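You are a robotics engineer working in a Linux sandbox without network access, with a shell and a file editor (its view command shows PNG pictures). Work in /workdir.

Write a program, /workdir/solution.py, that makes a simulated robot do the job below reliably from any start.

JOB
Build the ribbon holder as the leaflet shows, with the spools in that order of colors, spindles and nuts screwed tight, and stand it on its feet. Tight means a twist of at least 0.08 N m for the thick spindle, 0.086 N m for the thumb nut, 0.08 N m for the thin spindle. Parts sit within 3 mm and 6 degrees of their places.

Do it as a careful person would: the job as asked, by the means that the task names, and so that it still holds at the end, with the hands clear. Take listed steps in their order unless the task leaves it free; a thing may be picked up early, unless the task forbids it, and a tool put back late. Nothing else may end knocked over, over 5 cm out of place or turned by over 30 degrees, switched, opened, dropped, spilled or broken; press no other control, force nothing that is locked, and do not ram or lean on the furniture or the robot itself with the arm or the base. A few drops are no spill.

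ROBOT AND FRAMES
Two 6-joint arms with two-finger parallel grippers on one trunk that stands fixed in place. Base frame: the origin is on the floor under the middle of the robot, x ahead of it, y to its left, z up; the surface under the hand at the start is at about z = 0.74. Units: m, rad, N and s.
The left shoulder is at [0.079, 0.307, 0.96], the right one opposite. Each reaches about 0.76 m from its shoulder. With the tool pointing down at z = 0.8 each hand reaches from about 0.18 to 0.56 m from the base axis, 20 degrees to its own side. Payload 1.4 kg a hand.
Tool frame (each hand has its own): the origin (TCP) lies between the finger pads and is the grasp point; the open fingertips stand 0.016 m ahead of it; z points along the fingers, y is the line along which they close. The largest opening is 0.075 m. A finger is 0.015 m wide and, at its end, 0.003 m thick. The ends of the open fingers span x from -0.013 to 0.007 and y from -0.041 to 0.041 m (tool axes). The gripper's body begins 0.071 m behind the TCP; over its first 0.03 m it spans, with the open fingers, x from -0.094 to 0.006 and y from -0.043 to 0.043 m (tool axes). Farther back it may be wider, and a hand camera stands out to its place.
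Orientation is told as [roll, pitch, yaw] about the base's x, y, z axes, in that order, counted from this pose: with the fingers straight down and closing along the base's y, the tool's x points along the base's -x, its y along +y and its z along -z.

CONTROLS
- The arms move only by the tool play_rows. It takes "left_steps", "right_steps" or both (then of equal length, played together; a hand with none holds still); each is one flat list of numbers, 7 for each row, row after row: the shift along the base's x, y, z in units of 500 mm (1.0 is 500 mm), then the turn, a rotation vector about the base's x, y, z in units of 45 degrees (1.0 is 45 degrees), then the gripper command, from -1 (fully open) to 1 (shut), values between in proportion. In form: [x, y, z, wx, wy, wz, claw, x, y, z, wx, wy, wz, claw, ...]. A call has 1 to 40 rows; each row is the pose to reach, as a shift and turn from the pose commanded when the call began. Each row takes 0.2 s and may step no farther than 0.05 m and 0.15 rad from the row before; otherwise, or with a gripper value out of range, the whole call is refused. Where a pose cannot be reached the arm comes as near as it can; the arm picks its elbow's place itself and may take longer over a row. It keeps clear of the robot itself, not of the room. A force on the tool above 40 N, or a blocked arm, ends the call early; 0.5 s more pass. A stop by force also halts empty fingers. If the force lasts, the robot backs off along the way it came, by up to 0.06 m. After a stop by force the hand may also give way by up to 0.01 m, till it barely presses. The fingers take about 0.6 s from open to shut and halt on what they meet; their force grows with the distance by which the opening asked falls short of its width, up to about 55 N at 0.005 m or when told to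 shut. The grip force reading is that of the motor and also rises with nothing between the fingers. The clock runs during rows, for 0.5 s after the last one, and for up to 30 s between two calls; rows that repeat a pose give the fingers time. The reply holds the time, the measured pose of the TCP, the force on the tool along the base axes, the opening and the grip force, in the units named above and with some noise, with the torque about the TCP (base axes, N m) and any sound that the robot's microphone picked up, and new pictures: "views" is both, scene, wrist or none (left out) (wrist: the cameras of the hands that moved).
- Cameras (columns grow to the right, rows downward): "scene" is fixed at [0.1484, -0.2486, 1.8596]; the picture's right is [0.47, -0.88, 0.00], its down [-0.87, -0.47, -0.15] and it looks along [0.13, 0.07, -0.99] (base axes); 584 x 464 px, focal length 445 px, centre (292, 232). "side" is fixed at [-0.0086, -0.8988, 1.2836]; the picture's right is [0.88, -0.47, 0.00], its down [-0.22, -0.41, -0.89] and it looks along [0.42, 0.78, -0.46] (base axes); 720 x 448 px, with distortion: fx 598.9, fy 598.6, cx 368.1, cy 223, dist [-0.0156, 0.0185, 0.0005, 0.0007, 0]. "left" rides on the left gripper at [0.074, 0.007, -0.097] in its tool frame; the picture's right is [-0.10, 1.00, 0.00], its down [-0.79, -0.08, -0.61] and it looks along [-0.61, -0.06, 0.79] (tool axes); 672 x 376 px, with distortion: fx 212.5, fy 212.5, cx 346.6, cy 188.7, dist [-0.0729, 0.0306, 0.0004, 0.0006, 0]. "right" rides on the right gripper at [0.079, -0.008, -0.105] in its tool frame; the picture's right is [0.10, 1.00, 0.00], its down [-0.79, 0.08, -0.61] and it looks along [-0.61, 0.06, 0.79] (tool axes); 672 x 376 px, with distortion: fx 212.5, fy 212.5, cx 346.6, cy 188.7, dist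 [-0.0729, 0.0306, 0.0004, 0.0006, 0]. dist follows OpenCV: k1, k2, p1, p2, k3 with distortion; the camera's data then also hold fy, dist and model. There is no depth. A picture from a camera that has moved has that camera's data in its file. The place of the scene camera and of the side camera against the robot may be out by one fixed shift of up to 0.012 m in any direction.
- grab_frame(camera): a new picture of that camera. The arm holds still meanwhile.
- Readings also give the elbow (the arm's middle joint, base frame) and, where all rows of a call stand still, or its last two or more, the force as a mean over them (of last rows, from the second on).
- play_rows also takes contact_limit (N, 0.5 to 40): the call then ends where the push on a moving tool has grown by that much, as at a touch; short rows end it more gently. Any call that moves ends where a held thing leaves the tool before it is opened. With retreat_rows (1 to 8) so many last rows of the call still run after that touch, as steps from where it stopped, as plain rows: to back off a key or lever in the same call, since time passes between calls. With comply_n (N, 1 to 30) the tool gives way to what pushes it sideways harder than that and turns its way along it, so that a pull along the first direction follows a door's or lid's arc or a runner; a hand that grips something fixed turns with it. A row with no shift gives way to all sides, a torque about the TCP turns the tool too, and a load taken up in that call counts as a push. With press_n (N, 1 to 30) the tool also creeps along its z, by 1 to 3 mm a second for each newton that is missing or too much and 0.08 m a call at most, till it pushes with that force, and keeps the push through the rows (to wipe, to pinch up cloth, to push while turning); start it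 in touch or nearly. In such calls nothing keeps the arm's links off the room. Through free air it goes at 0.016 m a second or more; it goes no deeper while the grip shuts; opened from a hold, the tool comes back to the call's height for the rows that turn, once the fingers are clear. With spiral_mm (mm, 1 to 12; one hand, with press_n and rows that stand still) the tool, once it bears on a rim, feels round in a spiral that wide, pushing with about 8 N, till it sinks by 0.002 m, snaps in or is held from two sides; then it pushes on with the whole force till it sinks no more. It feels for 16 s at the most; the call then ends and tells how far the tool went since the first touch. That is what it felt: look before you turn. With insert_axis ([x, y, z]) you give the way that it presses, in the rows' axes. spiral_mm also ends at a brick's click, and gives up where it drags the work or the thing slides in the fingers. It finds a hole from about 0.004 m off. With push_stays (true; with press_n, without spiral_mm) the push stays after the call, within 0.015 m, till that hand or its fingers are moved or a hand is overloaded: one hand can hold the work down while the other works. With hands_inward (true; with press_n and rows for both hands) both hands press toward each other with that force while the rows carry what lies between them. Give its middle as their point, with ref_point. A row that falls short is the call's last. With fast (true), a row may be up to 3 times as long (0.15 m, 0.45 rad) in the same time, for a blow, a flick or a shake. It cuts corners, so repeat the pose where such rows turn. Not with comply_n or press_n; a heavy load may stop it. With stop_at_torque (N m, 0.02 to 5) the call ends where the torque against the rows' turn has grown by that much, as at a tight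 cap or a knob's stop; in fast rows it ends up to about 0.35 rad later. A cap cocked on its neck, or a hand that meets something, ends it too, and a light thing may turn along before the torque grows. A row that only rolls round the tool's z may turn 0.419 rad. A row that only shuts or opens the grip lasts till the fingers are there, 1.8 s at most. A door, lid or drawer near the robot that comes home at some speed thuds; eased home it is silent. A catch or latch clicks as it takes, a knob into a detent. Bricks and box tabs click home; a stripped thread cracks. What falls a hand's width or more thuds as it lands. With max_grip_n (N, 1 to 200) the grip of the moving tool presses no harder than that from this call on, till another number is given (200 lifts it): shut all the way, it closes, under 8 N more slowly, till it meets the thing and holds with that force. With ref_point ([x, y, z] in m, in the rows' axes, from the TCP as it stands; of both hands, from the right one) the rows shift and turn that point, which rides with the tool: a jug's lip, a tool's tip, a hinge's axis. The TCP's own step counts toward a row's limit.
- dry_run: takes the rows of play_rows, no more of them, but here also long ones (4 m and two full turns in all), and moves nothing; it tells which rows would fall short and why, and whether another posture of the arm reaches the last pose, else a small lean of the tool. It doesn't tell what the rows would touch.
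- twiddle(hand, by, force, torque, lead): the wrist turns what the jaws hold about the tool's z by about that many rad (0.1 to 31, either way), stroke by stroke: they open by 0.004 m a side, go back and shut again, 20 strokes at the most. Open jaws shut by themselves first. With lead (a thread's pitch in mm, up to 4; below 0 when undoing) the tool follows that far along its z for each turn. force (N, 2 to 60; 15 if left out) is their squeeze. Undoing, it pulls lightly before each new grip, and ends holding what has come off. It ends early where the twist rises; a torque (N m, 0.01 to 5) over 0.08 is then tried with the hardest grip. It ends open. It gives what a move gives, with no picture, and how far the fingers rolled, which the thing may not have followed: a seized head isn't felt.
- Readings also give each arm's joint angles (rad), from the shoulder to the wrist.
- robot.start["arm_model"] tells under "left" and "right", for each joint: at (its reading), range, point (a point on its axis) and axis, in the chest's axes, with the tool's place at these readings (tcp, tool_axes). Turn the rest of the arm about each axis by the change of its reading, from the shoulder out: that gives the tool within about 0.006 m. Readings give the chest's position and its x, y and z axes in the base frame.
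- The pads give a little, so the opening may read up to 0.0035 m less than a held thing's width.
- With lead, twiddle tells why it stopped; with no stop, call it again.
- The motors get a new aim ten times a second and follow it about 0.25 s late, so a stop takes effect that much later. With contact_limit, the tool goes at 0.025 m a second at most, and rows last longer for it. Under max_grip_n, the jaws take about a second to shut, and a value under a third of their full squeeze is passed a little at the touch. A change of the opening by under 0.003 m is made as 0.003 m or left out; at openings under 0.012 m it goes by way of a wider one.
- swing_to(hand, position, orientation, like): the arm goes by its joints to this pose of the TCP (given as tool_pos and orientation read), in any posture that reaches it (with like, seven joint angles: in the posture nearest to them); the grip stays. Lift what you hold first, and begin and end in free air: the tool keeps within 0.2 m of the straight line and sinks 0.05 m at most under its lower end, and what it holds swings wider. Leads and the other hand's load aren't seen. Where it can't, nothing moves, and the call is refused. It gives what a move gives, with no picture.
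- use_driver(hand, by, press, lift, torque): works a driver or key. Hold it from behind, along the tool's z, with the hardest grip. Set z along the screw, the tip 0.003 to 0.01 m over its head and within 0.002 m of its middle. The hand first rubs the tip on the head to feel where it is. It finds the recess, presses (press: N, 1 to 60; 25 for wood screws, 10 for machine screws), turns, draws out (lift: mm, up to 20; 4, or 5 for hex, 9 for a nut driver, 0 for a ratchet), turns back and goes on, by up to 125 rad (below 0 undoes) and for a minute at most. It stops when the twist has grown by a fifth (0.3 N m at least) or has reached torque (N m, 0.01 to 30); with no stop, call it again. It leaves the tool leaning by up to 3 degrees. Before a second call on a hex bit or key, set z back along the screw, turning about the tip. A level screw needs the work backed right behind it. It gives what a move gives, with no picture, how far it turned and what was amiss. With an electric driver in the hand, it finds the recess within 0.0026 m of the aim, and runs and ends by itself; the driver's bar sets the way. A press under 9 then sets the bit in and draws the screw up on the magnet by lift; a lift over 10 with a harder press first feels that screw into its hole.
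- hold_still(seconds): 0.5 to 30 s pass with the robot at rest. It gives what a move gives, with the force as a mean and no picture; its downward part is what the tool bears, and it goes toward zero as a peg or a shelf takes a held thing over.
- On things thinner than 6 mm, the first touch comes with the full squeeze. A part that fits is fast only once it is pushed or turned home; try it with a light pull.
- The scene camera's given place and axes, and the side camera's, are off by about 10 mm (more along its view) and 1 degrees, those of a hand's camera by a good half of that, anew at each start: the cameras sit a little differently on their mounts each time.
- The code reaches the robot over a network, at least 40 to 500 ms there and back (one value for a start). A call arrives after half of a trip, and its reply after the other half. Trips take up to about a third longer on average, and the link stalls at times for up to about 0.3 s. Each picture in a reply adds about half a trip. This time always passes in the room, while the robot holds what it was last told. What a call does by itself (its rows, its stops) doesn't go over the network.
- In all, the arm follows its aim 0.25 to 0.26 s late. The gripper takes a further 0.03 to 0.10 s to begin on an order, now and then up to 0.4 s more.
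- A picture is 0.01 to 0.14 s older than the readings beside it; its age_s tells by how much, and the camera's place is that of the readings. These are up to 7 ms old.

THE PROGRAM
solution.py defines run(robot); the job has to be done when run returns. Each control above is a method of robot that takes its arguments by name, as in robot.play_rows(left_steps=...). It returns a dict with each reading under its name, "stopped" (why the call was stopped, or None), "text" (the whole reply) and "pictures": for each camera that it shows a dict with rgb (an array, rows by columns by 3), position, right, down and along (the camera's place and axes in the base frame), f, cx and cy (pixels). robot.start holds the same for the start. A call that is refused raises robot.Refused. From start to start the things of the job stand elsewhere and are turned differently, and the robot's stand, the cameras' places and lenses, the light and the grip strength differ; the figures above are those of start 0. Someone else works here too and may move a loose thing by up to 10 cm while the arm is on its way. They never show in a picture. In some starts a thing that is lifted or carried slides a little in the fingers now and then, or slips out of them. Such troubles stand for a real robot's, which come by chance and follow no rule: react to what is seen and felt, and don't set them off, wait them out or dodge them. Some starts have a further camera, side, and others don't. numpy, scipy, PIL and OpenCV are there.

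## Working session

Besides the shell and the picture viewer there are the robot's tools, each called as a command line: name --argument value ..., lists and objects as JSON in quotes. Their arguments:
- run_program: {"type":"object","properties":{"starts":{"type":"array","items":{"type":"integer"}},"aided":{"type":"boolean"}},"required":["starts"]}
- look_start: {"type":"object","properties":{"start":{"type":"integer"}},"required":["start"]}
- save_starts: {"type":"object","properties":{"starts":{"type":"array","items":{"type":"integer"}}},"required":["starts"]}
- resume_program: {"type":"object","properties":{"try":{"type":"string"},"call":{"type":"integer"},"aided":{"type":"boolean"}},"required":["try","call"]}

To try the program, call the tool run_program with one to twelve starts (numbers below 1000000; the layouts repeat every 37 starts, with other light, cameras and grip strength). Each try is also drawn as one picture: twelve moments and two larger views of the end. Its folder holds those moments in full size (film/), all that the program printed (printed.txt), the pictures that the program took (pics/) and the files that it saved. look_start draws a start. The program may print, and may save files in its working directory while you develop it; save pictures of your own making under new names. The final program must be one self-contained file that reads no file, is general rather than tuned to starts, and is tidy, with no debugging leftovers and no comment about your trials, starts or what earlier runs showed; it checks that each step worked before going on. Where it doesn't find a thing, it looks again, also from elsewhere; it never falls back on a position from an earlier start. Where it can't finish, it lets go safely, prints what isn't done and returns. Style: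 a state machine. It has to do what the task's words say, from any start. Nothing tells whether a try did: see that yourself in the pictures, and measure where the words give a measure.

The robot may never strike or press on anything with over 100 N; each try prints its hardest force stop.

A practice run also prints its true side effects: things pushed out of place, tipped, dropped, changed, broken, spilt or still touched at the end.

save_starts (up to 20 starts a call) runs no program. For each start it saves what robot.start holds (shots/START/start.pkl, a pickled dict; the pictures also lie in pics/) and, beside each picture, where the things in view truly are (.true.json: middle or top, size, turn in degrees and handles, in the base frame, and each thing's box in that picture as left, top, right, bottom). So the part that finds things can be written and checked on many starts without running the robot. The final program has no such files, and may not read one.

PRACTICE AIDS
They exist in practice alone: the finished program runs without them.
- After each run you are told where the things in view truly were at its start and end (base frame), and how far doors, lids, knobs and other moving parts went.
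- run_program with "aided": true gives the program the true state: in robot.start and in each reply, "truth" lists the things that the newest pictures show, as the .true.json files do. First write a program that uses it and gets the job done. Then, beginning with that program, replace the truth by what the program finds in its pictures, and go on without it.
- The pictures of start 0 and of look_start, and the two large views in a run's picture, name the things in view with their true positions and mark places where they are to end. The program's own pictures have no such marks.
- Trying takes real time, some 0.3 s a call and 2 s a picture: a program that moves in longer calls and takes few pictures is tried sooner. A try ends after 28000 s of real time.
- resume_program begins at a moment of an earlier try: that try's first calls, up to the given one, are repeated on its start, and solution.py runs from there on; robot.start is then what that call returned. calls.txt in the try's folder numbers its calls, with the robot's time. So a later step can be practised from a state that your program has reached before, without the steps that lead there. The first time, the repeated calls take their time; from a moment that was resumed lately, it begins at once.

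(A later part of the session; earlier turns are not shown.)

View /workdir/runs/041_start212/film.png

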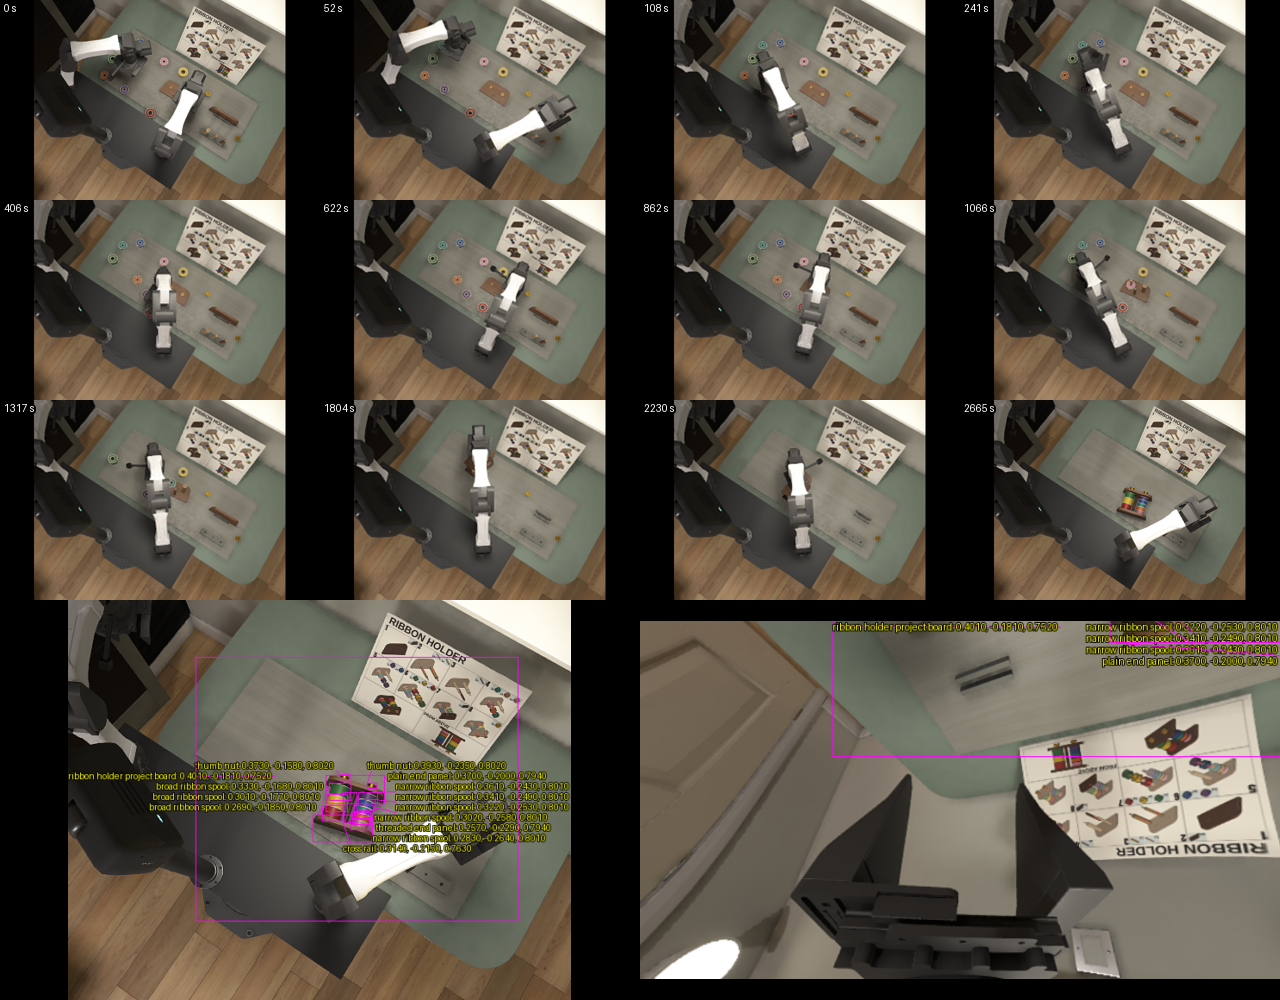

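```bash
cd /workdir; ls; ls dev | head -80; cat dev/mk.sh; wc -l solution.py; ls -la solution.py src/
```

```text
__pycache__
dev
pics
runs
shots
solution.py
src
start0
a.py
an1.py
an2.py
an3.py
an4.py
an5.py
an6.py
anl.py
ba.py
base0.py
base1.py
bg.py
bh.py
br.py
calls.py
cam.py
conv.py
dbg.py
dbg1.py
dbg2.py
dbg3.py
dry.py
dry_more.py
dryall.sh
e1.py
e2.py
e3.py
e4.py
e5.py
ed.py
harness.py
kin0.py
lay.py
mk.sh
montage.py
nb.py
off.py
resume.txt
ring0.py
show.py
sink.py
src_037
src_038
src_039
src_040
st1.py
t.py
t2.py
t3.py
t4.py
tmp.py
v1.py
x1.py
x2.py
x3.py
x4.py
x5.py
x6.py
y1.py
y2.py
y3.py
y4.py
#!/bin/bash
# usage: mk.sh experiment.py
cd /workdir; cat src/p*.py dev/harness.py dev/$1 > solution.py; python3 -m py_compile solution.py && echo built
2899 solution.py
-rw-r--r-- 1 agent agent 143626 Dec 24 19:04 solution.py

src/:
total 160
drwxr-xr-x 2 agent agent  4096 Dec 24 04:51 .
drwxr-xr-x 9 agent agent  4096 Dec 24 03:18 ..
-rw-r--r-- 1 agent agent  7187 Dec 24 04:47 p1_geometry.py
-rw-r--r-- 1 agent agent 10476 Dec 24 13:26 p2_arm.py
-rw-r--r-- 1 agent agent 10709 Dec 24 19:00 p3_shapes.py
-rw-r--r-- 1 agent agent 16205 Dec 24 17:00 p4_vision.py
-rw-r--r-- 1 agent agent  5082 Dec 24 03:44 p5_calibration.py
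-rw-r--r-- 1 agent agent  8398 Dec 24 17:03 p6_scene.py
-rw-r--r-- 1 agent agent  7626 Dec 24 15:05 p7_survey.py
-rw-r--r-- 1 agent agent 12196 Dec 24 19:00 p8a_planning.py
-rw-r--r-- 1 agent agent 13759 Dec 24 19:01 p8b_eyes.py
-rw-r--r-- 1 agent agent 21488 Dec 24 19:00 p8c_hands.py
-rw-r--r-- 1 agent agent 21855 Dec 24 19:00 p9_job.py
```

```bash
cd /workdir/dev && ./mk.sh y1.py && cat y1.py && cat harness.py | head -120; cp -r /workdir/src /workdir/dev/src_042
```

```text
built
def experiment(robot):
    drive(restore(robot))

# ---- dev harness ----
import pickle as _pk, time as _time, os as _os, sys as _sys, traceback as _tb, glob as _glob
np.set_printoptions(suppress=True, linewidth=220, precision=4)
class Recorder:
    def __init__(s, robot):
        s._r = robot; s.start = robot.start; s.Refused = robot.Refused; s.n = 0
        s._f = open('log.pkl', 'wb'); s._dump('start', {}, robot.start); s.last_truth = robot.start.get('truth')
    def _dump(s, name, k, r):
        _pk.dump((name, k, r), s._f); s._f.flush()
    def __getattr__(s, name):
        if name.startswith('_'): raise AttributeError(name)
        def f(**k):
            s.n += 1
            try: r = getattr(s._r, name)(**k)
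            except s.Refused as e:
                s._dump(name, k, {'refused': str(e)}); raise
            s._dump(name, k, r); s.last_truth = r.get('truth') or s.last_truth
            e = extra(r) if name != 'dry_run' else None
            if e and _J: log('   [%d] SAYS' % _J[0].callno(), e)
            return r
        return f
_LOGF = []; _J = []
def log(*a):
    if not _LOGF: _LOGF.append(open('notes.txt', 'w'))
    print(*a, file=_LOGF[0], flush=True)
def mm(v): return np.round(np.asarray(v) * 1000, 1)
def deg(v): return np.round(np.degrees(v), 1)
def extra(r):
    keys = ('time_s', 'left', 'right_', 'chest', 'right joints')
    return [l[:200] for l in r['text'].split('\n') if l and not l.startswith(keys) and not any(w in l for w in _DULL)]
_DULL = ('stops so far', 'rows played', 'Picture', 'picture')
Job.callno = lambda s: getattr(s, '_base', 0) + s.link.robot.n
def _key(r): return '%07.1f_%.3f_%.3f' % (r['time_s'], r['right_tool_pos'][0], r['left_tool_pos'][1])
def _P(p): return None if p is None else (p.p, p.R)
def snapshot(job):
    return dict(n=job.callno(), state=job.state, to_do=list(job.to_do), more={k: getattr(job, k) for k in ('tight', 'failed', 'threading')}, reply={k: v for k, v in job.link.reply.items() if k != 'pictures'},
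        board=_P(job.scene.board.pose), things={n: _P(t.pose) for n, t in job.things.items()},
        arms=[dict(errors=a.errors, mount=_P(a.mount), given=_P(a.given_mount), aim=_P(a.aim), known=a.aim_known, claw=a.claw, load=a.load and a.load.name, held=_P(a.held), origin=_P(a.origin)) for a in job.arms])
def checkpoint(job, tag=''):
    _os.makedirs('ck', exist_ok=True); d = snapshot(job)
    _pk.dump(d, open('ck/%04d_%s_%s.pkl' % (d['n'], job.state, _key(d['reply'])), 'wb'))
    log('=== call', d['n'], 'time', d['reply']['time_s'], 'cpu %.0f' % _time.process_time(), 'NEXT', job.state, job.to_do[:1])
def make_part(n):
    return make_spool(n, SPOOLS[n][1]) if n in SPOOLS else make_nut(n) if n in NUTS else make_rod(n) if n in HOLE else make_panel(n)
class _Stub:
    def __init__(s, r): s.start = dict(r, pictures={h: dict(right=(1,0,0), down=(0,1,0), along=(0,0,1), position=(0,0,0)) for h in ('left', 'right')})
def rebuild(d):
    Q = lambda x: None if x is None else Pose(*x)
    job = Job(_Stub(d['reply'])); job._base = d['n']; job.state = d['state']; job.to_do = list(d['to_do'])
    job.scene.board = make_board(Q(d['board'])); job.__dict__.update(d.get('more', {}))
    for n, p in d['things'].items(): job.things[n] = make_part(n); job.things[n].pose = Q(p)
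    for n in ORDER:
        if n not in job.to_do: mount(job.holder, make_part(n), SEATS[n])
    for a, e in zip(job.arms, d['arms']):
        a.errors, a.mount, a.given_mount, a.aim, a.aim_known, a.claw, a.held = e['errors'], Q(e['mount']), Q(e['given']), Q(e['aim']), e['known'], e['claw'], Q(e['held'])
        a.origin = Q(e.get('origin'))
        a.load = job.things[e['load']] if e['load'] else None
    return job
def restore(robot):
    if robot.start.get('time_s') == 0: job = Job(robot)
    else:
        found = sorted(_glob.glob('/workdir/runs/*/ck/*_%s.pkl' % _key(robot.start)))
        path, n = (found[-1], None) if found else open('/workdir/dev/resume.txt').read().split()
        job = rebuild(_pk.load(open(path, 'rb'))); job.link.robot = robot; job.link.reply = robot.start
        if n:
            job._base = int(n)
            for a in job.arms: a.lose_aim(); a.claw = 1.0 if a.reading('grasp_force') > 8 else 1 - 2 * min(a.opening, WIDEST) / WIDEST
        log('RESUMED', path, job._base)
    _J[:] = [job]; return job
def truths(job, names=None):
    out = []
    for t in job.link.robot.last_truth or []:
        if not names or any(n in t['name'] for n in names): out.append('%s %s y%s t%s' % (t['name'][:9], np.round(np.array(t['centre']) * 1000).astype(int), t['yaw'], t.get('tilt')))
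    return ' | '.join(out)
def pstr(p): return '%s yaw %.1f tilt %s' % (mm(p.p), deg(p.yaw), deg(turn_vector(turn_between(UP * np.sign(p.axis[2] + 1e-9), p.axis)))[:2])
def state(job, arm, tag, names=None):
    r = job.link.reply
    log('  [%d]' % job.callno(), tag, 't', r['time_s'], pstr(arm.pose), 'roll', deg(arm.joints[5]), 'aim-p', mm(arm.aim.p - read_pose(r, arm.hand).p), 'open', mm(arm.opening), 'F', arm.reading('wrist_force'), 'Mz', arm.reading('moment')[2])
    if names:
        if 'truth' not in r: job.link.robot.grab_frame(camera=arm.hand)
        log('       ', truths(job, names))
def _after(cls, name, fn):
    old = getattr(cls, name)
    def new(s, *a, **k):
        out = old(s, *a, **k); fn(s, out, *a, **k); return out
    setattr(cls, name, new)
def _tn(n): return ['spool'] if n in SPOOLS else ['nut'] if n in NUTS else [n[:5]]
def _near(job, thing):
    T = [t for t in job.link.robot.last_truth or [] if _tn(thing.name)[0] in t['name']]
    if not T: return ''
    t = min(T, key=lambda t: span(np.array(t['centre']) - thing.pose.p)); return 'TRUE %s y%s t%s' % (np.round(np.array(t['centre']) * 1000).astype(int), t['yaw'], t.get('tilt'))
_MET = []
_fit0 = fit
def fit(*a, **k):
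    out = _fit0(*a, **k); _MET.append('%.2f/%d' % out[1:]); return out
def _met():
    s = ' '.join(_MET[-3:]); _MET.clear(); return s
_after(Eyes, 'locate', lambda s, o, t, v: log('  [%d] locate' % _J[0].callno(), v.arm.hand[0], t.name, o, pstr(t.pose), '' if t.name in SPOOLS else _met(), _near(_J[0], t)))
_after(Eyes, 'gauge', lambda s, o, a, v: log('  [%d] gauge' % _J[0].callno(), a.load.name, mm(a.held.p), 'axis', a.held.axis, _met()))
_after(Eyes, 'watch', lambda s, o, a, v: log('  [%d] watch' % _J[0].callno(), pstr(o), 'off', mm(o.p - (a.pose @ a.held).p), _met(), truths(_J[0], ['panel'])))
_after(Eyes, 'height_over', lambda s, o, t, *a: log('  [%d] height' % _J[0].callno(), t.name, None if o is None else mm(o), _met()))
_after(Eyes, 'lift_of_holder', lambda s, o, *r: log('  [%d] lift' % _J[0].callno(), o and mm(o), _met()))
_after(Job, 'complain', lambda s, o, t: log('!!! [%d] TROUBLE' % s.callno(), s.state, s.to_do[:1], t))
_after(Hands, 'sink', lambda s, o, t, d: s.right.load.name == 'plain panel' and log('  [%d] sink' % _J[0].callno(), mm(o), mm(s.right.pose.p - t.p)))
_after(Hands, 'peck', lambda s, o, t, spot, *a: log('  [%d] peck' % _J[0].callno(), mm(spot)[:2], 'sunk', mm(o[0]), 'landed', mm(o[1])[:2], 'drift', mm(s.drift)[:2]))
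_after(Eyes, 'sight_studs', lambda s, o, a, h, *k: log('  [%d] studs' % _J[0].callno(), pstr(o[1]), 'vs', mm(o[1].p - h.pose((0, 0, BODY + STUD))), 'eye', mm(o[0].camera.p - o[1].p), _met()))
_after(Eyes, 'refine', lambda s, o, t, v: log('  [%d] refine' % _J[0].callno(), o, pstr(t.pose), _met()))
_cal0 = calibrate
def calibrate(*a):
    o = _cal0(*a); log('calibrated miss %.2f' % o[1], len(o[0]), [np.round(x.errors[0], 3).tolist() for x in a[0]]); return o
_after(Arm, 'grip', lambda s, o, t, f: state(_J[0], s, 'grip ' + s.hand[0] + ' ' + t.name))
_after(Arm, 'let_go', lambda s, o, r: state(_J[0], s, 'let go'))
_after(Arm, 'settle', lambda s, o, g, *a: log('  [%d] settled' % _J[0].callno(), mm(s.pose.p - g.p), deg(turn_vector(s.pose.R @ g.R.T))))
_after(Hands, 'stroke', lambda s, o, *a, **k: state(_J[0], s.right, 'stroke %s' % o))
_after(Hands, 'ease', lambda s, o, *a, **k: k and log('       ', truths(_J[0], ['thread', _J[0].to_do[0][:4].strip()])))
_after(Hands, 'drag', lambda s, o, a, t, g, *k: log('  [%d] dragged' % _J[0].callno(), t.name, pstr(g), 'guess', pstr(t.pose)))
_after(Hands, 'lead', lambda s, o, a, t, g, *k: log('  [%d] led to' % _J[0].callno(), pstr(g), 'guess', pstr(s.holder.pose)))
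def drive(job, until=lambda job: False):
    while job.state != 'done' and not until(job):
```

run_program --starts '[222,223,227,228,233,234,241,249,251,240,247,255]'

```text
start 222: the program ran to its end; ended at 2075 s after 757 calls; force stops 0; side effects: none; picture: runs/042_start222/film.png
truly, at the start (base frame, m): threaded end panel middle [0.416, -0.16, 0.755], turned -91.0 degrees; broad ribbon spool middle [0.468, -0.015, 0.765], turned -87.0 degrees; broad ribbon spool middle [0.299, -0.114, 0.765], turned -2.0 degrees; broad ribbon spool middle [0.43, 0.249, 0.765], turned 138.0 degrees; narrow ribbon spool middle [0.546, -0.08, 0.759], turned 7.0 degrees; narrow ribbon spool middle [0.244, 0.266, 0.758], turned 164.0 degrees; narrow ribbon spool middle [0.492, 0.067, 0.759], turned 159.0 degrees; narrow ribbon spool middle [0.556, 0.148, 0.759], turned 87.0 degrees; narrow ribbon spool middle [0.404, 0.118, 0.759], turned -105.0 degrees; cross rail middle [0.3, -0.518, 0.815], turned -91.0 degrees; plain end panel middle [0.431, -0.46, 0.794], turned -91.0 degrees; thick spindle middle [0.302, -0.418, 0.822], turned -91.0 degrees; thumb nut middle [0.548, -0.222, 0.757], turned 29.0 degrees; thin spindle middle [0.301, -0.468, 0.822], turned -91.0 degrees; thumb nut middle [0.495, -0.415, 0.757], turned 100.0 degrees; ribbon holder project board middle [0.431, -0.16, 0.752], turned -91.0 degrees
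truly, at the end (base frame, m): threaded end panel middle [0.287, -0.227, 0.794], turned 92.0 degrees; broad ribbon spool middle [0.308, -0.186, 0.801], turned -88.0 degrees; broad ribbon spool middle [0.341, -0.185, 0.801], turned 92.0 degrees; broad ribbon spool middle [0.374, -0.184, 0.801], turned -88.0 degrees; narrow ribbon spool middle [0.305, -0.266, 0.801], turned 92.0 degrees; narrow ribbon spool middle [0.325, -0.265, 0.801], turned -88.0 degrees; narrow ribbon spool middle [0.345, -0.264, 0.801], turned -88.0 degrees; narrow ribbon spool middle [0.365, -0.264, 0.801], turned 92.0 degrees; narrow ribbon spool middle [0.385, -0.263, 0.801], turned 92.0 degrees; cross rail middle [0.345, -0.225, 0.763], turned 91.0 degrees; plain end panel middle [0.403, -0.223, 0.794], turned -88.0 degrees; thick spindle middle [0.351, -0.184, 0.802], turned -88.0 degrees; thumb nut middle [0.418, -0.262, 0.802], turned -88.0 degrees; thin spindle middle [0.353, -0.264, 0.802], turned 92.0 degrees; thumb nut middle [0.416, -0.182, 0.802], turned 92.0 degrees; ribbon holder project board middle [0.431, -0.16, 0.752], turned -91.0 degrees
take_part: the fingers missed the pink.

start 223: the program ran to its end; ended at 2335 s after 811 calls; force stops 0; side effects: none; picture: runs/042_start223/film.png
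truly, at the start (base frame, m): threaded end panel middle [0.531, -0.114, 0.755], turned -90.0 degrees; broad ribbon spool middle [0.467, 0.049, 0.765], turned 80.0 degrees; broad ribbon spool middle [0.62, 0.205, 0.765], turned 12.0 degrees; broad ribbon spool middle [0.61, 0.048, 0.765], turned -25.0 degrees; narrow ribbon spool middle [0.358, -0.18, 0.759], turned 75.0 degrees; narrow ribbon spool middle [0.36, 0.094, 0.759], turned -147.0 degrees; narrow ribbon spool middle [0.515, 0.339, 0.756], turned 8.0 degrees; narrow ribbon spool middle [0.537, 0.256, 0.759], turned -99.0 degrees; narrow ribbon spool middle [0.348, 0.281, 0.757], turned -178.0 degrees; cross rail middle [0.422, -0.474, 0.815], turned -90.0 degrees; plain end panel middle [0.552, -0.414, 0.794], turned -90.0 degrees; thick spindle middle [0.422, -0.374, 0.822], turned -90.0 degrees; thumb nut middle [0.464, -0.306, 0.757], turned 132.0 degrees; thin spindle middle [0.422, -0.424, 0.822], turned -90.0 degrees; thumb nut middle [0.672, -0.141, 0.757], turned 46.0 degrees; ribbon holder project board middle [0.546, -0.114, 0.752], turned -90.0 degrees
truly, at the end (base frame, m): threaded end panel middle [0.383, -0.261, 0.795], turned 92.0 degrees; broad ribbon spool middle [0.404, -0.22, 0.801], turned 71.0 degrees; broad ribbon spool middle [0.437, -0.22, 0.801], turned -89.0 degrees; broad ribbon spool middle [0.47, -0.219, 0.8], turned 92.0 degrees; narrow ribbon spool middle [0.4, -0.301, 0.802], turned -88.0 degrees; narrow ribbon spool middle [0.42, -0.3, 0.802], turned -45.0 degrees; narrow ribbon spool middle [0.44, -0.3, 0.802], turned -89.0 degrees; narrow ribbon spool middle [0.46, -0.299, 0.801], turned 91.0 degrees; narrow ribbon spool middle [0.48, -0.298, 0.801], turned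 -85.0 degrees; cross rail middle [0.44, -0.261, 0.764], turned 91.0 degrees; plain end panel middle [0.499, -0.259, 0.794], turned 92.0 degrees; thick spindle middle [0.446, -0.22, 0.802], turned -87.0 degrees; thumb nut middle [0.514, -0.298, 0.802], turned -88.0 degrees; thin spindle middle [0.449, -0.299, 0.803], turned 90.0 degrees; thumb nut middle [0.512, -0.218, 0.801], turned 92.0 degrees
gather: the fingers missed the nut 2.

start 227: the program ran to its end; ended at 2426 s after 651 calls; force stops 0; side effects: none; picture: runs/042_start227/film.png
truly, at the start (base frame, m): threaded end panel middle [0.424, 0.036, 0.755], turned -91.0 degrees; broad ribbon spool middle [0.582, 0.318, 0.765], turned 103.0 degrees; broad ribbon spool middle [0.598, 0.232, 0.765], turned 59.0 degrees; broad ribbon spool middle [0.409, 0.399, 0.765], turned -106.0 degrees; narrow ribbon spool middle [0.49, 0.195, 0.759], turned -41.0 degrees; narrow ribbon spool middle [0.249, 0.169, 0.758], turned -113.0 degrees; narrow ribbon spool middle [0.374, 0.277, 0.759], turned -170.0 degrees; narrow ribbon spool middle [0.298, 0.28, 0.759], turned 15.0 degrees; narrow ribbon spool middle [0.331, 0.099, 0.759], turned 145.0 degrees; cross rail middle [0.305, -0.321, 0.815], turned -91.0 degrees; plain end panel middle [0.437, -0.265, 0.794], turned -91.0 degrees; thick spindle middle [0.308, -0.222, 0.822], turned -91.0 degrees; thumb nut middle [0.574, 0.031, 0.757], turned -55.0 degrees; thin spindle middle [0.307, -0.271, 0.822], turned -91.0 degrees; thumb nut middle [0.505, -0.043, 0.757], turned 126.0 degrees; ribbon holder project board middle [0.439, 0.035, 0.752], turned -91.0 degrees
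truly, at the end (base frame, m): threaded end panel middle [0.345, -0.139, 0.755], turned 157.0 degrees; broad ribbon spool middle [0.582, 0.318, 0.765], turned 103.0 degrees; broad ribbon spool middle [0.598, 0.232, 0.765], turned 59.0 degrees; broad ribbon spool middle [0.409, 0.399, 0.765], turned -106.0 degrees; narrow ribbon spool middle [0.379, -0.162, 0.771], turned -66.0 degrees; narrow ribbon spool middle [0.249, 0.169, 0.758], turned -113.0 degrees; narrow ribbon spool middle [0.374, 0.277, 0.759], turned -170.0 degrees; narrow ribbon spool middle [0.298, 0.28, 0.759], turned 15.0 degrees; narrow ribbon spool middle [0.478, -0.168, 0.759], turned 92.0 degrees; cross rail middle [0.344, -0.116, 0.813], turned 145.0 degrees; plain end panel middle [0.437, -0.265, 0.794], turned -91.0 degrees; thick spindle middle [0.305, -0.131, 0.82], turned 32.0 degrees; thumb nut middle [0.574, 0.031, 0.757], turned -37.0 degrees; thin spindle middle [0.378, -0.162, 0.82], turned -165.0 degrees; thumb nut middle [0.526, -0.269, 0.757], turned 150.0 degrees
check_part: the pink is not home.
take_part: a pose was out of the right arm's reach.
take_part: the fingers missed the pink.
take_part: the right hand can't get at the pink.
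check_part: the pink is not home.
place_holder: the fingers missed the threaded panel.
place_holder: the fingers missed the threaded panel.
place_holder: the fingers missed the threaded panel.
place_holder: neither hand can get at the nut 2.
place_holder: neither hand can get at the nut 2.
place_holder: neither hand can get at the nut 2.
Not mounted: pink, orange, teal, blue, purple, red, yellow, green, plain panel, nut 1, nut 2.
The holder has not been stood on its feet.

start 228: the program ran to its end; ended at 2602 s after 926 calls; force stops 0; side effects: none; picture: runs/042_start228/film.png
truly, at the start (base frame, m): threaded end panel middle [0.424, -0.028, 0.755], turned -91.0 degrees; broad ribbon spool middle [0.53, 0.149, 0.765], turned -89.0 degrees; broad ribbon spool middle [0.269, 0.202, 0.765], turned 79.0 degrees; broad ribbon spool middle [0.514, 0.231, 0.765], turned 47.0 degrees; narrow ribbon spool middle [0.241, 0.071, 0.757], turned 162.0 degrees; narrow ribbon spool middle [0.252, 0.384, 0.757], turned -45.0 degrees; narrow ribbon spool middle [0.542, 0.355, 0.759], turned -97.0 degrees; narrow ribbon spool middle [0.423, 0.199, 0.759], turned -115.0 degrees; narrow ribbon spool middle [0.326, -0.041, 0.759], turned 12.0 degrees; cross rail middle [0.305, -0.385, 0.815], turned -91.0 degrees; plain end panel middle [0.437, -0.328, 0.794], turned -91.0 degrees; thick spindle middle [0.308, -0.285, 0.822], turned -91.0 degrees; thumb nut middle [0.544, 0.001, 0.757], turned -176.0 degrees; thin spindle middle [0.307, -0.335, 0.822], turned -91.0 degrees; thumb nut middle [0.493, -0.266, 0.757], turned -167.0 degrees; ribbon holder project board middle [0.439, -0.028, 0.752], turned -91.0 degrees
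truly, at the end (base frame, m): threaded end panel middle [0.273, -0.235, 0.795], turned 90.0 degrees; broad ribbon spool middle [0.295, -0.195, 0.801], turned 91.0 degrees; broad ribbon spool middle [0.328, -0.195, 0.8], turned 90.0 degrees; broad ribbon spool middle [0.361, -0.195, 0.8], turned 90.0 degrees; narrow ribbon spool middle [0.289, -0.275, 0.801], turned 91.0 degrees; narrow ribbon spool middle [0.31, -0.274, 0.801], turned 89.0 degrees; narrow ribbon spool middle [0.33, -0.274, 0.801], turned 91.0 degrees; narrow ribbon spool middle [0.351, -0.274, 0.801], turned 90.0 degrees; narrow ribbon spool middle [0.371, -0.274, 0.801], turned -90.0 degrees; cross rail middle [0.33, -0.236, 0.764], turned 90.0 degrees; plain end panel middle [0.389, -0.235, 0.794], turned 90.0 degrees; thick spindle middle [0.337, -0.195, 0.802], turned -89.0 degrees; thumb nut middle [0.403, -0.274, 0.802], turned -85.0 degrees; thin spindle middle [0.338, -0.274, 0.802], turned 90.0 degrees; thumb nut middle [0.402, -0.194, 0.801], turned 86.0 degrees
check_part: the pink is not home.
take_part: there is no clear way for the right arm.
take_part: there is no clear way for the right arm.
take_part: the left arm was stopped: stopped in row 5 (left hand): the held thing left the tool; the commanded pose is now the measured one.
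take_part: the right hand can't get at the red.

start 233: the program ran to its end; ended at 2031 s after 737 calls; force stops 0; side effects: none; picture: runs/042_start233/film.png
truly, at the start (base frame, m): threaded end panel middle [0.417, -0.192, 0.755], turned -88.0 degrees; broad ribbon spool middle [0.498, 0.033, 0.765], turned -7.0 degrees; broad ribbon spool middle [0.311, -0.156, 0.765], turned -95.0 degrees; broad ribbon spool middle [0.548, 0.128, 0.765], turned 19.0 degrees; narrow ribbon spool middle [0.568, -0.186, 0.759], turned -153.0 degrees; narrow ribbon spool middle [0.365, -0.042, 0.759], turned 1.0 degrees; narrow ribbon spool middle [0.496, 0.211, 0.759], turned 15.0 degrees; narrow ribbon spool middle [0.259, 0.084, 0.759], turned -53.0 degrees; narrow ribbon spool middle [0.272, -0.014, 0.759], turned -34.0 degrees; cross rail middle [0.322, -0.557, 0.815], turned -88.0 degrees; plain end panel middle [0.45, -0.491, 0.794], turned -88.0 degrees; thick spindle middle [0.318, -0.457, 0.822], turned -88.0 degrees; thumb nut middle [0.415, -0.545, 0.757], turned 79.0 degrees; thin spindle middle [0.32, -0.507, 0.822], turned -88.0 degrees; thumb nut middle [0.286, -0.355, 0.757], turned -173.0 degrees; ribbon holder project board middle [0.432, -0.192, 0.752], turned -88.0 degrees
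truly, at the end (base frame, m): threaded end panel middle [0.29, -0.206, 0.795], turned 107.0 degrees; broad ribbon spool middle [0.299, -0.161, 0.801], turned 107.0 degrees; broad ribbon spool middle [0.331, -0.151, 0.801], turned -77.0 degrees; broad ribbon spool middle [0.363, -0.141, 0.801], turned -72.0 degrees; narrow ribbon spool middle [0.316, -0.239, 0.801], turned 108.0 degrees; narrow ribbon spool middle [0.336, -0.233, 0.801], turned 106.0 degrees; narrow ribbon spool middle [0.355, -0.228, 0.801], turned -73.0 degrees; narrow ribbon spool middle [0.374, -0.221, 0.801], turned 107.0 degrees; narrow ribbon spool middle [0.394, -0.215, 0.801], turned 106.0 degrees; cross rail middle [0.345, -0.189, 0.764], turned 106.0 degrees; plain end panel middle [0.401, -0.172, 0.794], turned -73.0 degrees; thick spindle middle [0.34, -0.148, 0.802], turned -73.0 degrees; thumb nut middle [0.402, -0.129, 0.802], turned -73.0 degrees; thin spindle middle [0.363, -0.225, 0.803], turned 105.0 degrees; thumb nut middle [0.426, -0.206, 0.802], turned -73.0 degrees; ribbon holder project board middle [0.433, -0.191, 0.752], turned -88.0 degrees
lay_on: the plain panel didn't go over the studs.

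start 234: the program ran to its end; ended at 2254 s after 826 calls; force stops 0; side effects: none; picture: runs/042_start234/film.png
truly, at the start (base frame, m): threaded end panel middle [0.484, -0.071, 0.755], turned -91.0 degrees; broad ribbon spool middle [0.603, 0.19, 0.765], turned -17.0 degrees; broad ribbon spool middle [0.641, 0.288, 0.765], turned 82.0 degrees; broad ribbon spool middle [0.484, 0.342, 0.765], turned 14.0 degrees; narrow ribbon spool middle [0.612, -0.172, 0.759], turned -92.0 degrees; narrow ribbon spool middle [0.3, 0.251, 0.756], turned 6.0 degrees; narrow ribbon spool middle [0.371, 0.158, 0.759], turned -98.0 degrees; narrow ribbon spool middle [0.342, 0.348, 0.759], turned 87.0 degrees; narrow ribbon spool middle [0.634, 0.106, 0.759], turned -99.0 degrees; cross rail middle [0.366, -0.428, 0.815], turned -91.0 degrees; plain end panel middle [0.497, -0.371, 0.794], turned -91.0 degrees; thick spindle middle [0.368, -0.328, 0.822], turned -91.0 degrees; thumb nut middle [0.496, -0.192, 0.757], turned 53.0 degrees; thin spindle middle [0.367, -0.378, 0.822], turned -91.0 degrees; thumb nut middle [0.576, -0.093, 0.757], turned -18.0 degrees; ribbon holder project board middle [0.499, -0.071, 0.752], turned -91.0 degrees
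truly, at the end (base frame, m): threaded end panel middle [0.347, -0.232, 0.794], turned 78.0 degrees; broad ribbon spool middle [0.377, -0.198, 0.801], turned 77.0 degrees; broad ribbon spool middle [0.41, -0.204, 0.8], turned -101.0 degrees; broad ribbon spool middle [0.442, -0.212, 0.8], turned -102.0 degrees; narrow ribbon spool middle [0.354, -0.275, 0.801], turned 78.0 degrees; narrow ribbon spool middle [0.374, -0.279, 0.801], turned -103.0 degrees; narrow ribbon spool middle [0.393, -0.283, 0.8], turned 78.0 degrees; narrow ribbon spool middle [0.413, -0.287, 0.8], turned -102.0 degrees; narrow ribbon spool middle [0.432, -0.291, 0.8], turned 78.0 degrees; cross rail middle [0.403, -0.245, 0.763], turned 77.0 degrees; plain end panel middle [0.46, -0.257, 0.794], turned 78.0 degrees; thick spindle middle [0.419, -0.207, 0.802], turned -102.0 degrees; thumb nut middle [0.466, -0.298, 0.801], turned 78.0 degrees; thin spindle middle [0.402, -0.285, 0.802], turned 77.0 degrees; thumb nut middle [0.482, -0.22, 0.801], turned 79.0 degrees

start 241: the program ran to its end; ended at 2708 s after 914 calls; force stops 0; side effects: none; picture: runs/042_start241/film.png
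truly, at the start (base frame, m): threaded end panel middle [0.519, -0.043, 0.755], turned -91.0 degrees; broad ribbon spool middle [0.475, 0.112, 0.765], turned -129.0 degrees; broad ribbon spool middle [0.57, 0.157, 0.765], turned 92.0 degrees; broad ribbon spool middle [0.638, 0.076, 0.765], turned -176.0 degrees; narrow ribbon spool middle [0.377, 0.171, 0.759], turned 147.0 degrees; narrow ribbon spool middle [0.685, 0.262, 0.759], turned 27.0 degrees; narrow ribbon spool middle [0.528, 0.257, 0.759], turned -133.0 degrees; narrow ribbon spool middle [0.336, 0.264, 0.756], turned 111.0 degrees; narrow ribbon spool middle [0.333, -0.097, 0.757], turned 1.0 degrees; cross rail middle [0.401, -0.401, 0.815], turned -91.0 degrees; plain end panel middle [0.532, -0.344, 0.794], turned -91.0 degrees; thick spindle middle [0.403, -0.301, 0.822], turned -91.0 degrees; thumb nut middle [0.406, -0.49, 0.75], turned 163.0 degrees; thin spindle middle [0.402, -0.351, 0.822], turned -91.0 degrees; thumb nut middle [0.348, 0.036, 0.757], turned -72.0 degrees; ribbon holder project board middle [0.534, -0.044, 0.752], turned -91.0 degrees
truly, at the end (base frame, m): threaded end panel middle [0.365, -0.259, 0.794], turned 91.0 degrees; broad ribbon spool middle [0.388, -0.218, 0.801], turned 91.0 degrees; broad ribbon spool middle [0.421, -0.218, 0.8], turned 89.0 degrees; broad ribbon spool middle [0.454, -0.218, 0.8], turned 90.0 degrees; narrow ribbon spool middle [0.382, -0.299, 0.801], turned -89.0 degrees; narrow ribbon spool middle [0.402, -0.299, 0.801], turned -90.0 degrees; narrow ribbon spool middle [0.422, -0.298, 0.8], turned -90.0 degrees; narrow ribbon spool middle [0.442, -0.298, 0.8], turned -90.0 degrees; narrow ribbon spool middle [0.464, -0.298, 0.8],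 turned 92.0 degrees; cross rail middle [0.423, -0.259, 0.763], turned 90.0 degrees; plain end panel middle [0.482, -0.258, 0.794], turned 91.0 degrees; thick spindle middle [0.43, -0.218, 0.802], turned -89.0 degrees; thumb nut middle [0.495, -0.218, 0.801], turned 89.0 degrees; thin spindle middle [0.431, -0.298, 0.802], turned -89.0 degrees; thumb nut middle [0.496, -0.298, 0.801], turned 91.0 degrees
take_part: the right hand can't get at the nut 2.

start 249: the program ran to its end; ended at 2289 s after 835 calls; force stops 0; side effects: none; picture: runs/042_start249/film.png
truly, at the start (base frame, m): threaded end panel middle [0.385, -0.181, 0.755], turned -90.0 degrees; broad ribbon spool middle [0.202, -0.127, 0.764], turned -97.0 degrees; broad ribbon spool middle [0.504, -0.154, 0.765], turned 175.0 degrees; broad ribbon spool middle [0.346, 0.238, 0.765], turned 89.0 degrees; narrow ribbon spool middle [0.502, -0.023, 0.759], turned 43.0 degrees; narrow ribbon spool middle [0.238, 0.222, 0.759], turned -105.0 degrees; narrow ribbon spool middle [0.452, 0.243, 0.759], turned 27.0 degrees; narrow ribbon spool middle [0.525, 0.164, 0.759], turned -82.0 degrees; narrow ribbon spool middle [0.232, 0.075, 0.759], turned -80.0 degrees; cross rail middle [0.275, -0.541, 0.815], turned -90.0 degrees; plain end panel middle [0.405, -0.481, 0.794], turned -90.0 degrees; thick spindle middle [0.275, -0.441, 0.822], turned -90.0 degrees; thumb nut middle [0.475, -0.343, 0.757], turned -49.0 degrees; thin spindle middle [0.275, -0.491, 0.822], turned -90.0 degrees; thumb nut middle [0.348, -0.612, 0.757], turned -49.0 degrees; ribbon holder project board middle [0.4, -0.181, 0.752], turned -90.0 degrees
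truly, at the end (base frame, m): threaded end panel middle [0.259, -0.25, 0.795], turned 90.0 degrees; broad ribbon spool middle [0.281, -0.21, 0.801], turned -90.0 degrees; broad ribbon spool middle [0.314, -0.21, 0.801], turned 91.0 degrees; broad ribbon spool middle [0.347, -0.21, 0.801], turned -90.0 degrees; narrow ribbon spool middle [0.275, -0.29, 0.801], turned -90.0 degrees; narrow ribbon spool middle [0.295, -0.29, 0.801], turned -90.0 degrees; narrow ribbon spool middle [0.315, -0.29, 0.801], turned -91.0 degrees; narrow ribbon spool middle [0.336, -0.29, 0.801], turned -90.0 degrees; narrow ribbon spool middle [0.357, -0.29, 0.801], turned 90.0 degrees; cross rail middle [0.316, -0.25, 0.764], turned 89.0 degrees; plain end panel middle [0.375, -0.251, 0.794], turned -90.0 degrees; thick spindle middle [0.324, -0.21, 0.802], turned -90.0 degrees; thumb nut middle [0.389, -0.29, 0.802], turned -90.0 degrees; thin spindle middle [0.323, -0.29, 0.803], turned 89.0 degrees; thumb nut middle [0.389, -0.21, 0.802], turned 90.0 degrees; ribbon holder project board middle [0.401, -0.181, 0.752], turned -90.0 degrees

start 251: the program ran to its end; ended at 2388 s after 907 calls; force stops 0; side effects: none; picture: runs/042_start251/film.png
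truly, at the start (base frame, m): threaded end panel middle [0.488, -0.014, 0.755], turned -90.0 degrees; broad ribbon spool middle [0.657, 0.01, 0.765], turned 162.0 degrees; broad ribbon spool middle [0.465, 0.289, 0.765], turned 15.0 degrees; broad ribbon spool middle [0.549, 0.387, 0.765], turned 118.0 degrees; narrow ribbon spool middle [0.319, -0.048, 0.759], turned 136.0 degrees; narrow ribbon spool middle [0.402, 0.422, 0.759], turned -14.0 degrees; narrow ribbon spool middle [0.361, 0.151, 0.759], turned -61.0 degrees; narrow ribbon spool middle [0.329, 0.051, 0.759], turned -151.0 degrees; narrow ribbon spool middle [0.345, 0.308, 0.759], turned 11.0 degrees; cross rail middle [0.377, -0.373, 0.815], turned -90.0 degrees; plain end panel middle [0.507, -0.314, 0.794], turned -90.0 degrees; thick spindle middle [0.377, -0.273, 0.822], turned -90.0 degrees; thumb nut middle [0.289, -0.166, 0.748], turned -89.0 degrees; thin spindle middle [0.377, -0.323, 0.822], turned -90.0 degrees; thumb nut middle [0.429, -0.328, 0.757], turned -128.0 degrees; ribbon holder project board middle [0.503, -0.014, 0.752], turned -90.0 degrees
truly, at the end (base frame, m): threaded end panel middle [0.338, -0.222, 0.794], turned 93.0 degrees; broad ribbon spool middle [0.359, -0.181, 0.801], turned 93.0 degrees; broad ribbon spool middle [0.392, -0.179, 0.801], turned 92.0 degrees; broad ribbon spool middle [0.425, -0.178, 0.8], turned -87.0 degrees; narrow ribbon spool middle [0.356, -0.261, 0.801], turned 93.0 degrees; narrow ribbon spool middle [0.376, -0.26, 0.801], turned 97.0 degrees; narrow ribbon spool middle [0.396, -0.259, 0.801], turned 93.0 degrees; narrow ribbon spool middle [0.416, -0.258, 0.801], turned 93.0 degrees; narrow ribbon spool middle [0.437, -0.257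, 0.801], turned 93.0 degrees; cross rail middle [0.396, -0.22, 0.763], turned 92.0 degrees; plain end panel middle [0.454, -0.217, 0.794], turned 93.0 degrees; thick spindle middle [0.401, -0.179, 0.802], turned -87.0 degrees; thumb nut middle [0.466, -0.176, 0.802], turned 93.0 degrees; thin spindle middle [0.405, -0.259, 0.802], turned 93.0 degrees; thumb nut middle [0.47, -0.256, 0.802], turned -87.0 degrees
gather: the fingers missed the red.
gather: the fingers missed the red.
take_part: the right hand can't get at the nut 2.
place_holder: the holder didn't come along: stopped in row 10 (right hand): the held thing left the tool; the commanded pose is now the measured one.

start 240: the program ran to its end; ended at 3481 s after 758 calls; force stops 0; side effects: none; picture: runs/042_start240/film.png
truly, at the start (base frame, m): threaded end panel middle [0.367, 0.042, 0.755], turned -93.0 degrees; broad ribbon spool middle [0.459, 0.437, 0.765], turned -46.0 degrees; broad ribbon spool middle [0.493, 0.219, 0.765], turned 55.0 degrees; broad ribbon spool middle [0.445, 0.311, 0.765], turned 11.0 degrees; narrow ribbon spool middle [0.205, -0.011, 0.759], turned -118.0 degrees; narrow ribbon spool middle [0.276, 0.37, 0.759], turned 121.0 degrees; narrow ribbon spool middle [0.356, 0.205, 0.759], turned 169.0 degrees; narrow ribbon spool middle [0.245, 0.264, 0.759], turned 20.0 degrees; narrow ribbon spool middle [0.362, 0.418, 0.759], turned 42.0 degrees; cross rail middle [0.238, -0.312, 0.815], turned -93.0 degrees; plain end panel middle [0.371, -0.259, 0.794], turned -93.0 degrees; thick spindle middle [0.244, -0.212, 0.822], turned -93.0 degrees; thumb nut middle [0.269, 0.132, 0.757], turned 15.0 degrees; thin spindle middle [0.241, -0.262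, 0.822], turned -93.0 degrees; thumb nut middle [0.531, 0.077, 0.757], turned -37.0 degrees; ribbon holder project board middle [0.382, 0.041, 0.752], turned -93.0 degrees
truly, at the end (base frame, m): threaded end panel middle [0.275, -0.43, 0.759], turned 180.0 degrees; broad ribbon spool middle [0.459, 0.437, 0.765], turned -46.0 degrees; broad ribbon spool middle [0.493, 0.219, 0.765], turned 55.0 degrees; broad ribbon spool middle [0.445, 0.311, 0.765], turned 11.0 degrees; narrow ribbon spool middle [0.47, -0.29, 0.759], turned 137.0 degrees; narrow ribbon spool middle [0.276, 0.37, 0.759], turned 121.0 degrees; narrow ribbon spool middle [0.356, 0.205, 0.759], turned 169.0 degrees; narrow ribbon spool middle [0.486, -0.186, 0.759], turned -42.0 degrees; narrow ribbon spool middle [0.362, 0.418, 0.759], turned 42.0 degrees; cross rail middle [0.332, -0.42, 0.753], turned -12.0 degrees; plain end panel middle [0.371, -0.259, 0.794], turned -93.0 degrees; thick spindle middle [0.229, -0.444, 0.819], turned -12.0 degrees; thumb nut middle [0.269, 0.132, 0.757], turned 15.0 degrees; thin spindle middle [0.308, -0.445, 0.833], turned -172.0 degrees; thumb nut middle [0.531, 0.077, 0.757], turned -37.0 degrees
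start_thread: the thin didn't go into its place.
start_thread: the thin can't be lined up with its place.
recover: a pose was out of the right arm's reach.
start_thread: the thin can't be lined up with its place.
start_thread: the thin can't be lined up with its place.
start_thread: the thin can't be lined up with its place.
start_thread: the thin can't be lined up with its place.
start_thread: the thin can't be lined up with its place.
recover: a pose was out of the right arm's reach.
start_thread: the thin can't be lined up with its place.
recover: a pose was out of the right arm's reach.
Not mounted: thin, rail, pink, orange, teal, blue, purple, red, yellow, green, plain panel, nut 1, nut 2.
The holder has not been stood on its feet.

start 247: the program ran to its end; ended at 2647 s after 871 calls; force stops 0; side effects: none; picture: runs/042_start247/film.png
truly, at the start (base frame, m): threaded end panel middle [0.526, -0.074, 0.755], turned -91.0 degrees; broad ribbon spool middle [0.47, 0.095, 0.765], turned 121.0 degrees; broad ribbon spool middle [0.582, 0.143, 0.765], turned -105.0 degrees; broad ribbon spool middle [0.554, 0.381, 0.762], turned 115.0 degrees; narrow ribbon spool middle [0.643, 0.027, 0.759], turned 167.0 degrees; narrow ribbon spool middle [0.349, 0.079, 0.758], turned -102.0 degrees; narrow ribbon spool middle [0.43, -0.012, 0.759], turned 87.0 degrees; narrow ribbon spool middle [0.681, 0.191, 0.759], turned 82.0 degrees; narrow ribbon spool middle [0.559, 0.058, 0.759], turned -24.0 degrees; cross rail middle [0.407, -0.431, 0.815], turned -91.0 degrees; plain end panel middle [0.539, -0.375, 0.794], turned -91.0 degrees; thick spindle middle [0.41, -0.331, 0.822], turned -91.0 degrees; thumb nut middle [0.378, -0.096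, 0.757], turned 64.0 degrees; thin spindle middle [0.408, -0.381, 0.822], turned -91.0 degrees; thumb nut middle [0.614, -0.416, 0.757], turned 112.0 degrees; ribbon holder project board middle [0.541, -0.075, 0.752], turned -91.0 degrees
truly, at the end (base frame, m): threaded end panel middle [0.374, -0.28, 0.795], turned 91.0 degrees; broad ribbon spool middle [0.395, -0.24, 0.801], turned -89.0 degrees; broad ribbon spool middle [0.428, -0.239, 0.801], turned 91.0 degrees; broad ribbon spool middle [0.461, -0.238, 0.801], turned -89.0 degrees; narrow ribbon spool middle [0.39, -0.32, 0.801], turned -89.0 degrees; narrow ribbon spool middle [0.41, -0.319, 0.801], turned -89.0 degrees; narrow ribbon spool middle [0.43, -0.319, 0.801], turned -89.0 degrees; narrow ribbon spool middle [0.45, -0.319, 0.801], turned -89.0 degrees; narrow ribbon spool middle [0.471, -0.318, 0.801], turned 91.0 degrees; cross rail middle [0.431, -0.28, 0.764], turned 91.0 degrees; plain end panel middle [0.49, -0.279, 0.794], turned 91.0 degrees; thick spindle middle [0.438, -0.239, 0.802], turned -89.0 degrees; thumb nut middle [0.504, -0.318, 0.802], turned -89.0 degrees; thin spindle middle [0.439, -0.319, 0.803], turned 91.0 degrees; thumb nut middle [0.503, -0.238, 0.802], turned 91.0 degrees
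try_thread: the thread of the thick didn't take.

start 255: the program ran to its end; ended at 2404 s after 842 calls; force stops 0; side effects: none; picture: runs/042_start255/film.png
truly, at the start (base frame, m): threaded end panel middle [0.522, -0.074, 0.755], turned -90.0 degrees; broad ribbon spool middle [0.339, 0.226, 0.764], turned 131.0 degrees; broad ribbon spool middle [0.497, 0.104, 0.765], turned -90.0 degrees; broad ribbon spool middle [0.609, 0.071, 0.765], turned -41.0 degrees; narrow ribbon spool middle [0.511, 0.246, 0.759], turned 8.0 degrees; narrow ribbon spool middle [0.425, 0.382, 0.755], turned -22.0 degrees; narrow ribbon spool middle [0.431, 0.291, 0.759], turned -105.0 degrees; narrow ribbon spool middle [0.366, -0.049, 0.759], turned 143.0 degrees; narrow ribbon spool middle [0.591, 0.346, 0.759], turned -151.0 degrees; cross rail middle [0.413, -0.434, 0.815], turned -90.0 degrees; plain end panel middle [0.543, -0.374, 0.794], turned -90.0 degrees; thick spindle middle [0.413, -0.334, 0.822], turned -90.0 degrees; thumb nut middle [0.358, -0.432, 0.757], turned 140.0 degrees; thin spindle middle [0.413, -0.384, 0.822], turned -90.0 degrees; thumb nut middle [0.613, -0.06, 0.757], turned 128.0 degrees; ribbon holder project board middle [0.537, -0.074, 0.752], turned -90.0 degrees
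truly, at the end (base frame, m): threaded end panel middle [0.377, -0.261, 0.795], turned 93.0 degrees; broad ribbon spool middle [0.397, -0.219, 0.801], turned 94.0 degrees; broad ribbon spool middle [0.43, -0.218, 0.801], turned 93.0 degrees; broad ribbon spool middle [0.463, -0.216, 0.8], turned 92.0 degrees; narrow ribbon spool middle [0.395, -0.3, 0.802], turned 93.0 degrees; narrow ribbon spool middle [0.415, -0.299, 0.802], turned -88.0 degrees; narrow ribbon spool middle [0.435, -0.297, 0.802], turned -87.0 degrees; narrow ribbon spool middle [0.455, -0.296, 0.801], turned -88.0 degrees; narrow ribbon spool middle [0.475, -0.295, 0.801], turned 95.0 degrees; cross rail middle [0.434, -0.258, 0.764], turned 93.0 degrees; plain end panel middle [0.493, -0.254, 0.794], turned 93.0 degrees; thick spindle middle [0.439, -0.217, 0.802], turned -87.0 degrees; thumb nut middle [0.504, -0.214, 0.801], turned 93.0 degrees; thin spindle middle [0.444, -0.297, 0.803], turned 92.0 degrees; thumb nut middle [0.509, -0.294, 0.802], turned 94.0 degrees
gather: the left arm was stopped: stopped in row 7 (left hand): the held thing left the tool; the commanded pose is now the measured one.
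gather: the fingers missed the nut 1.
```

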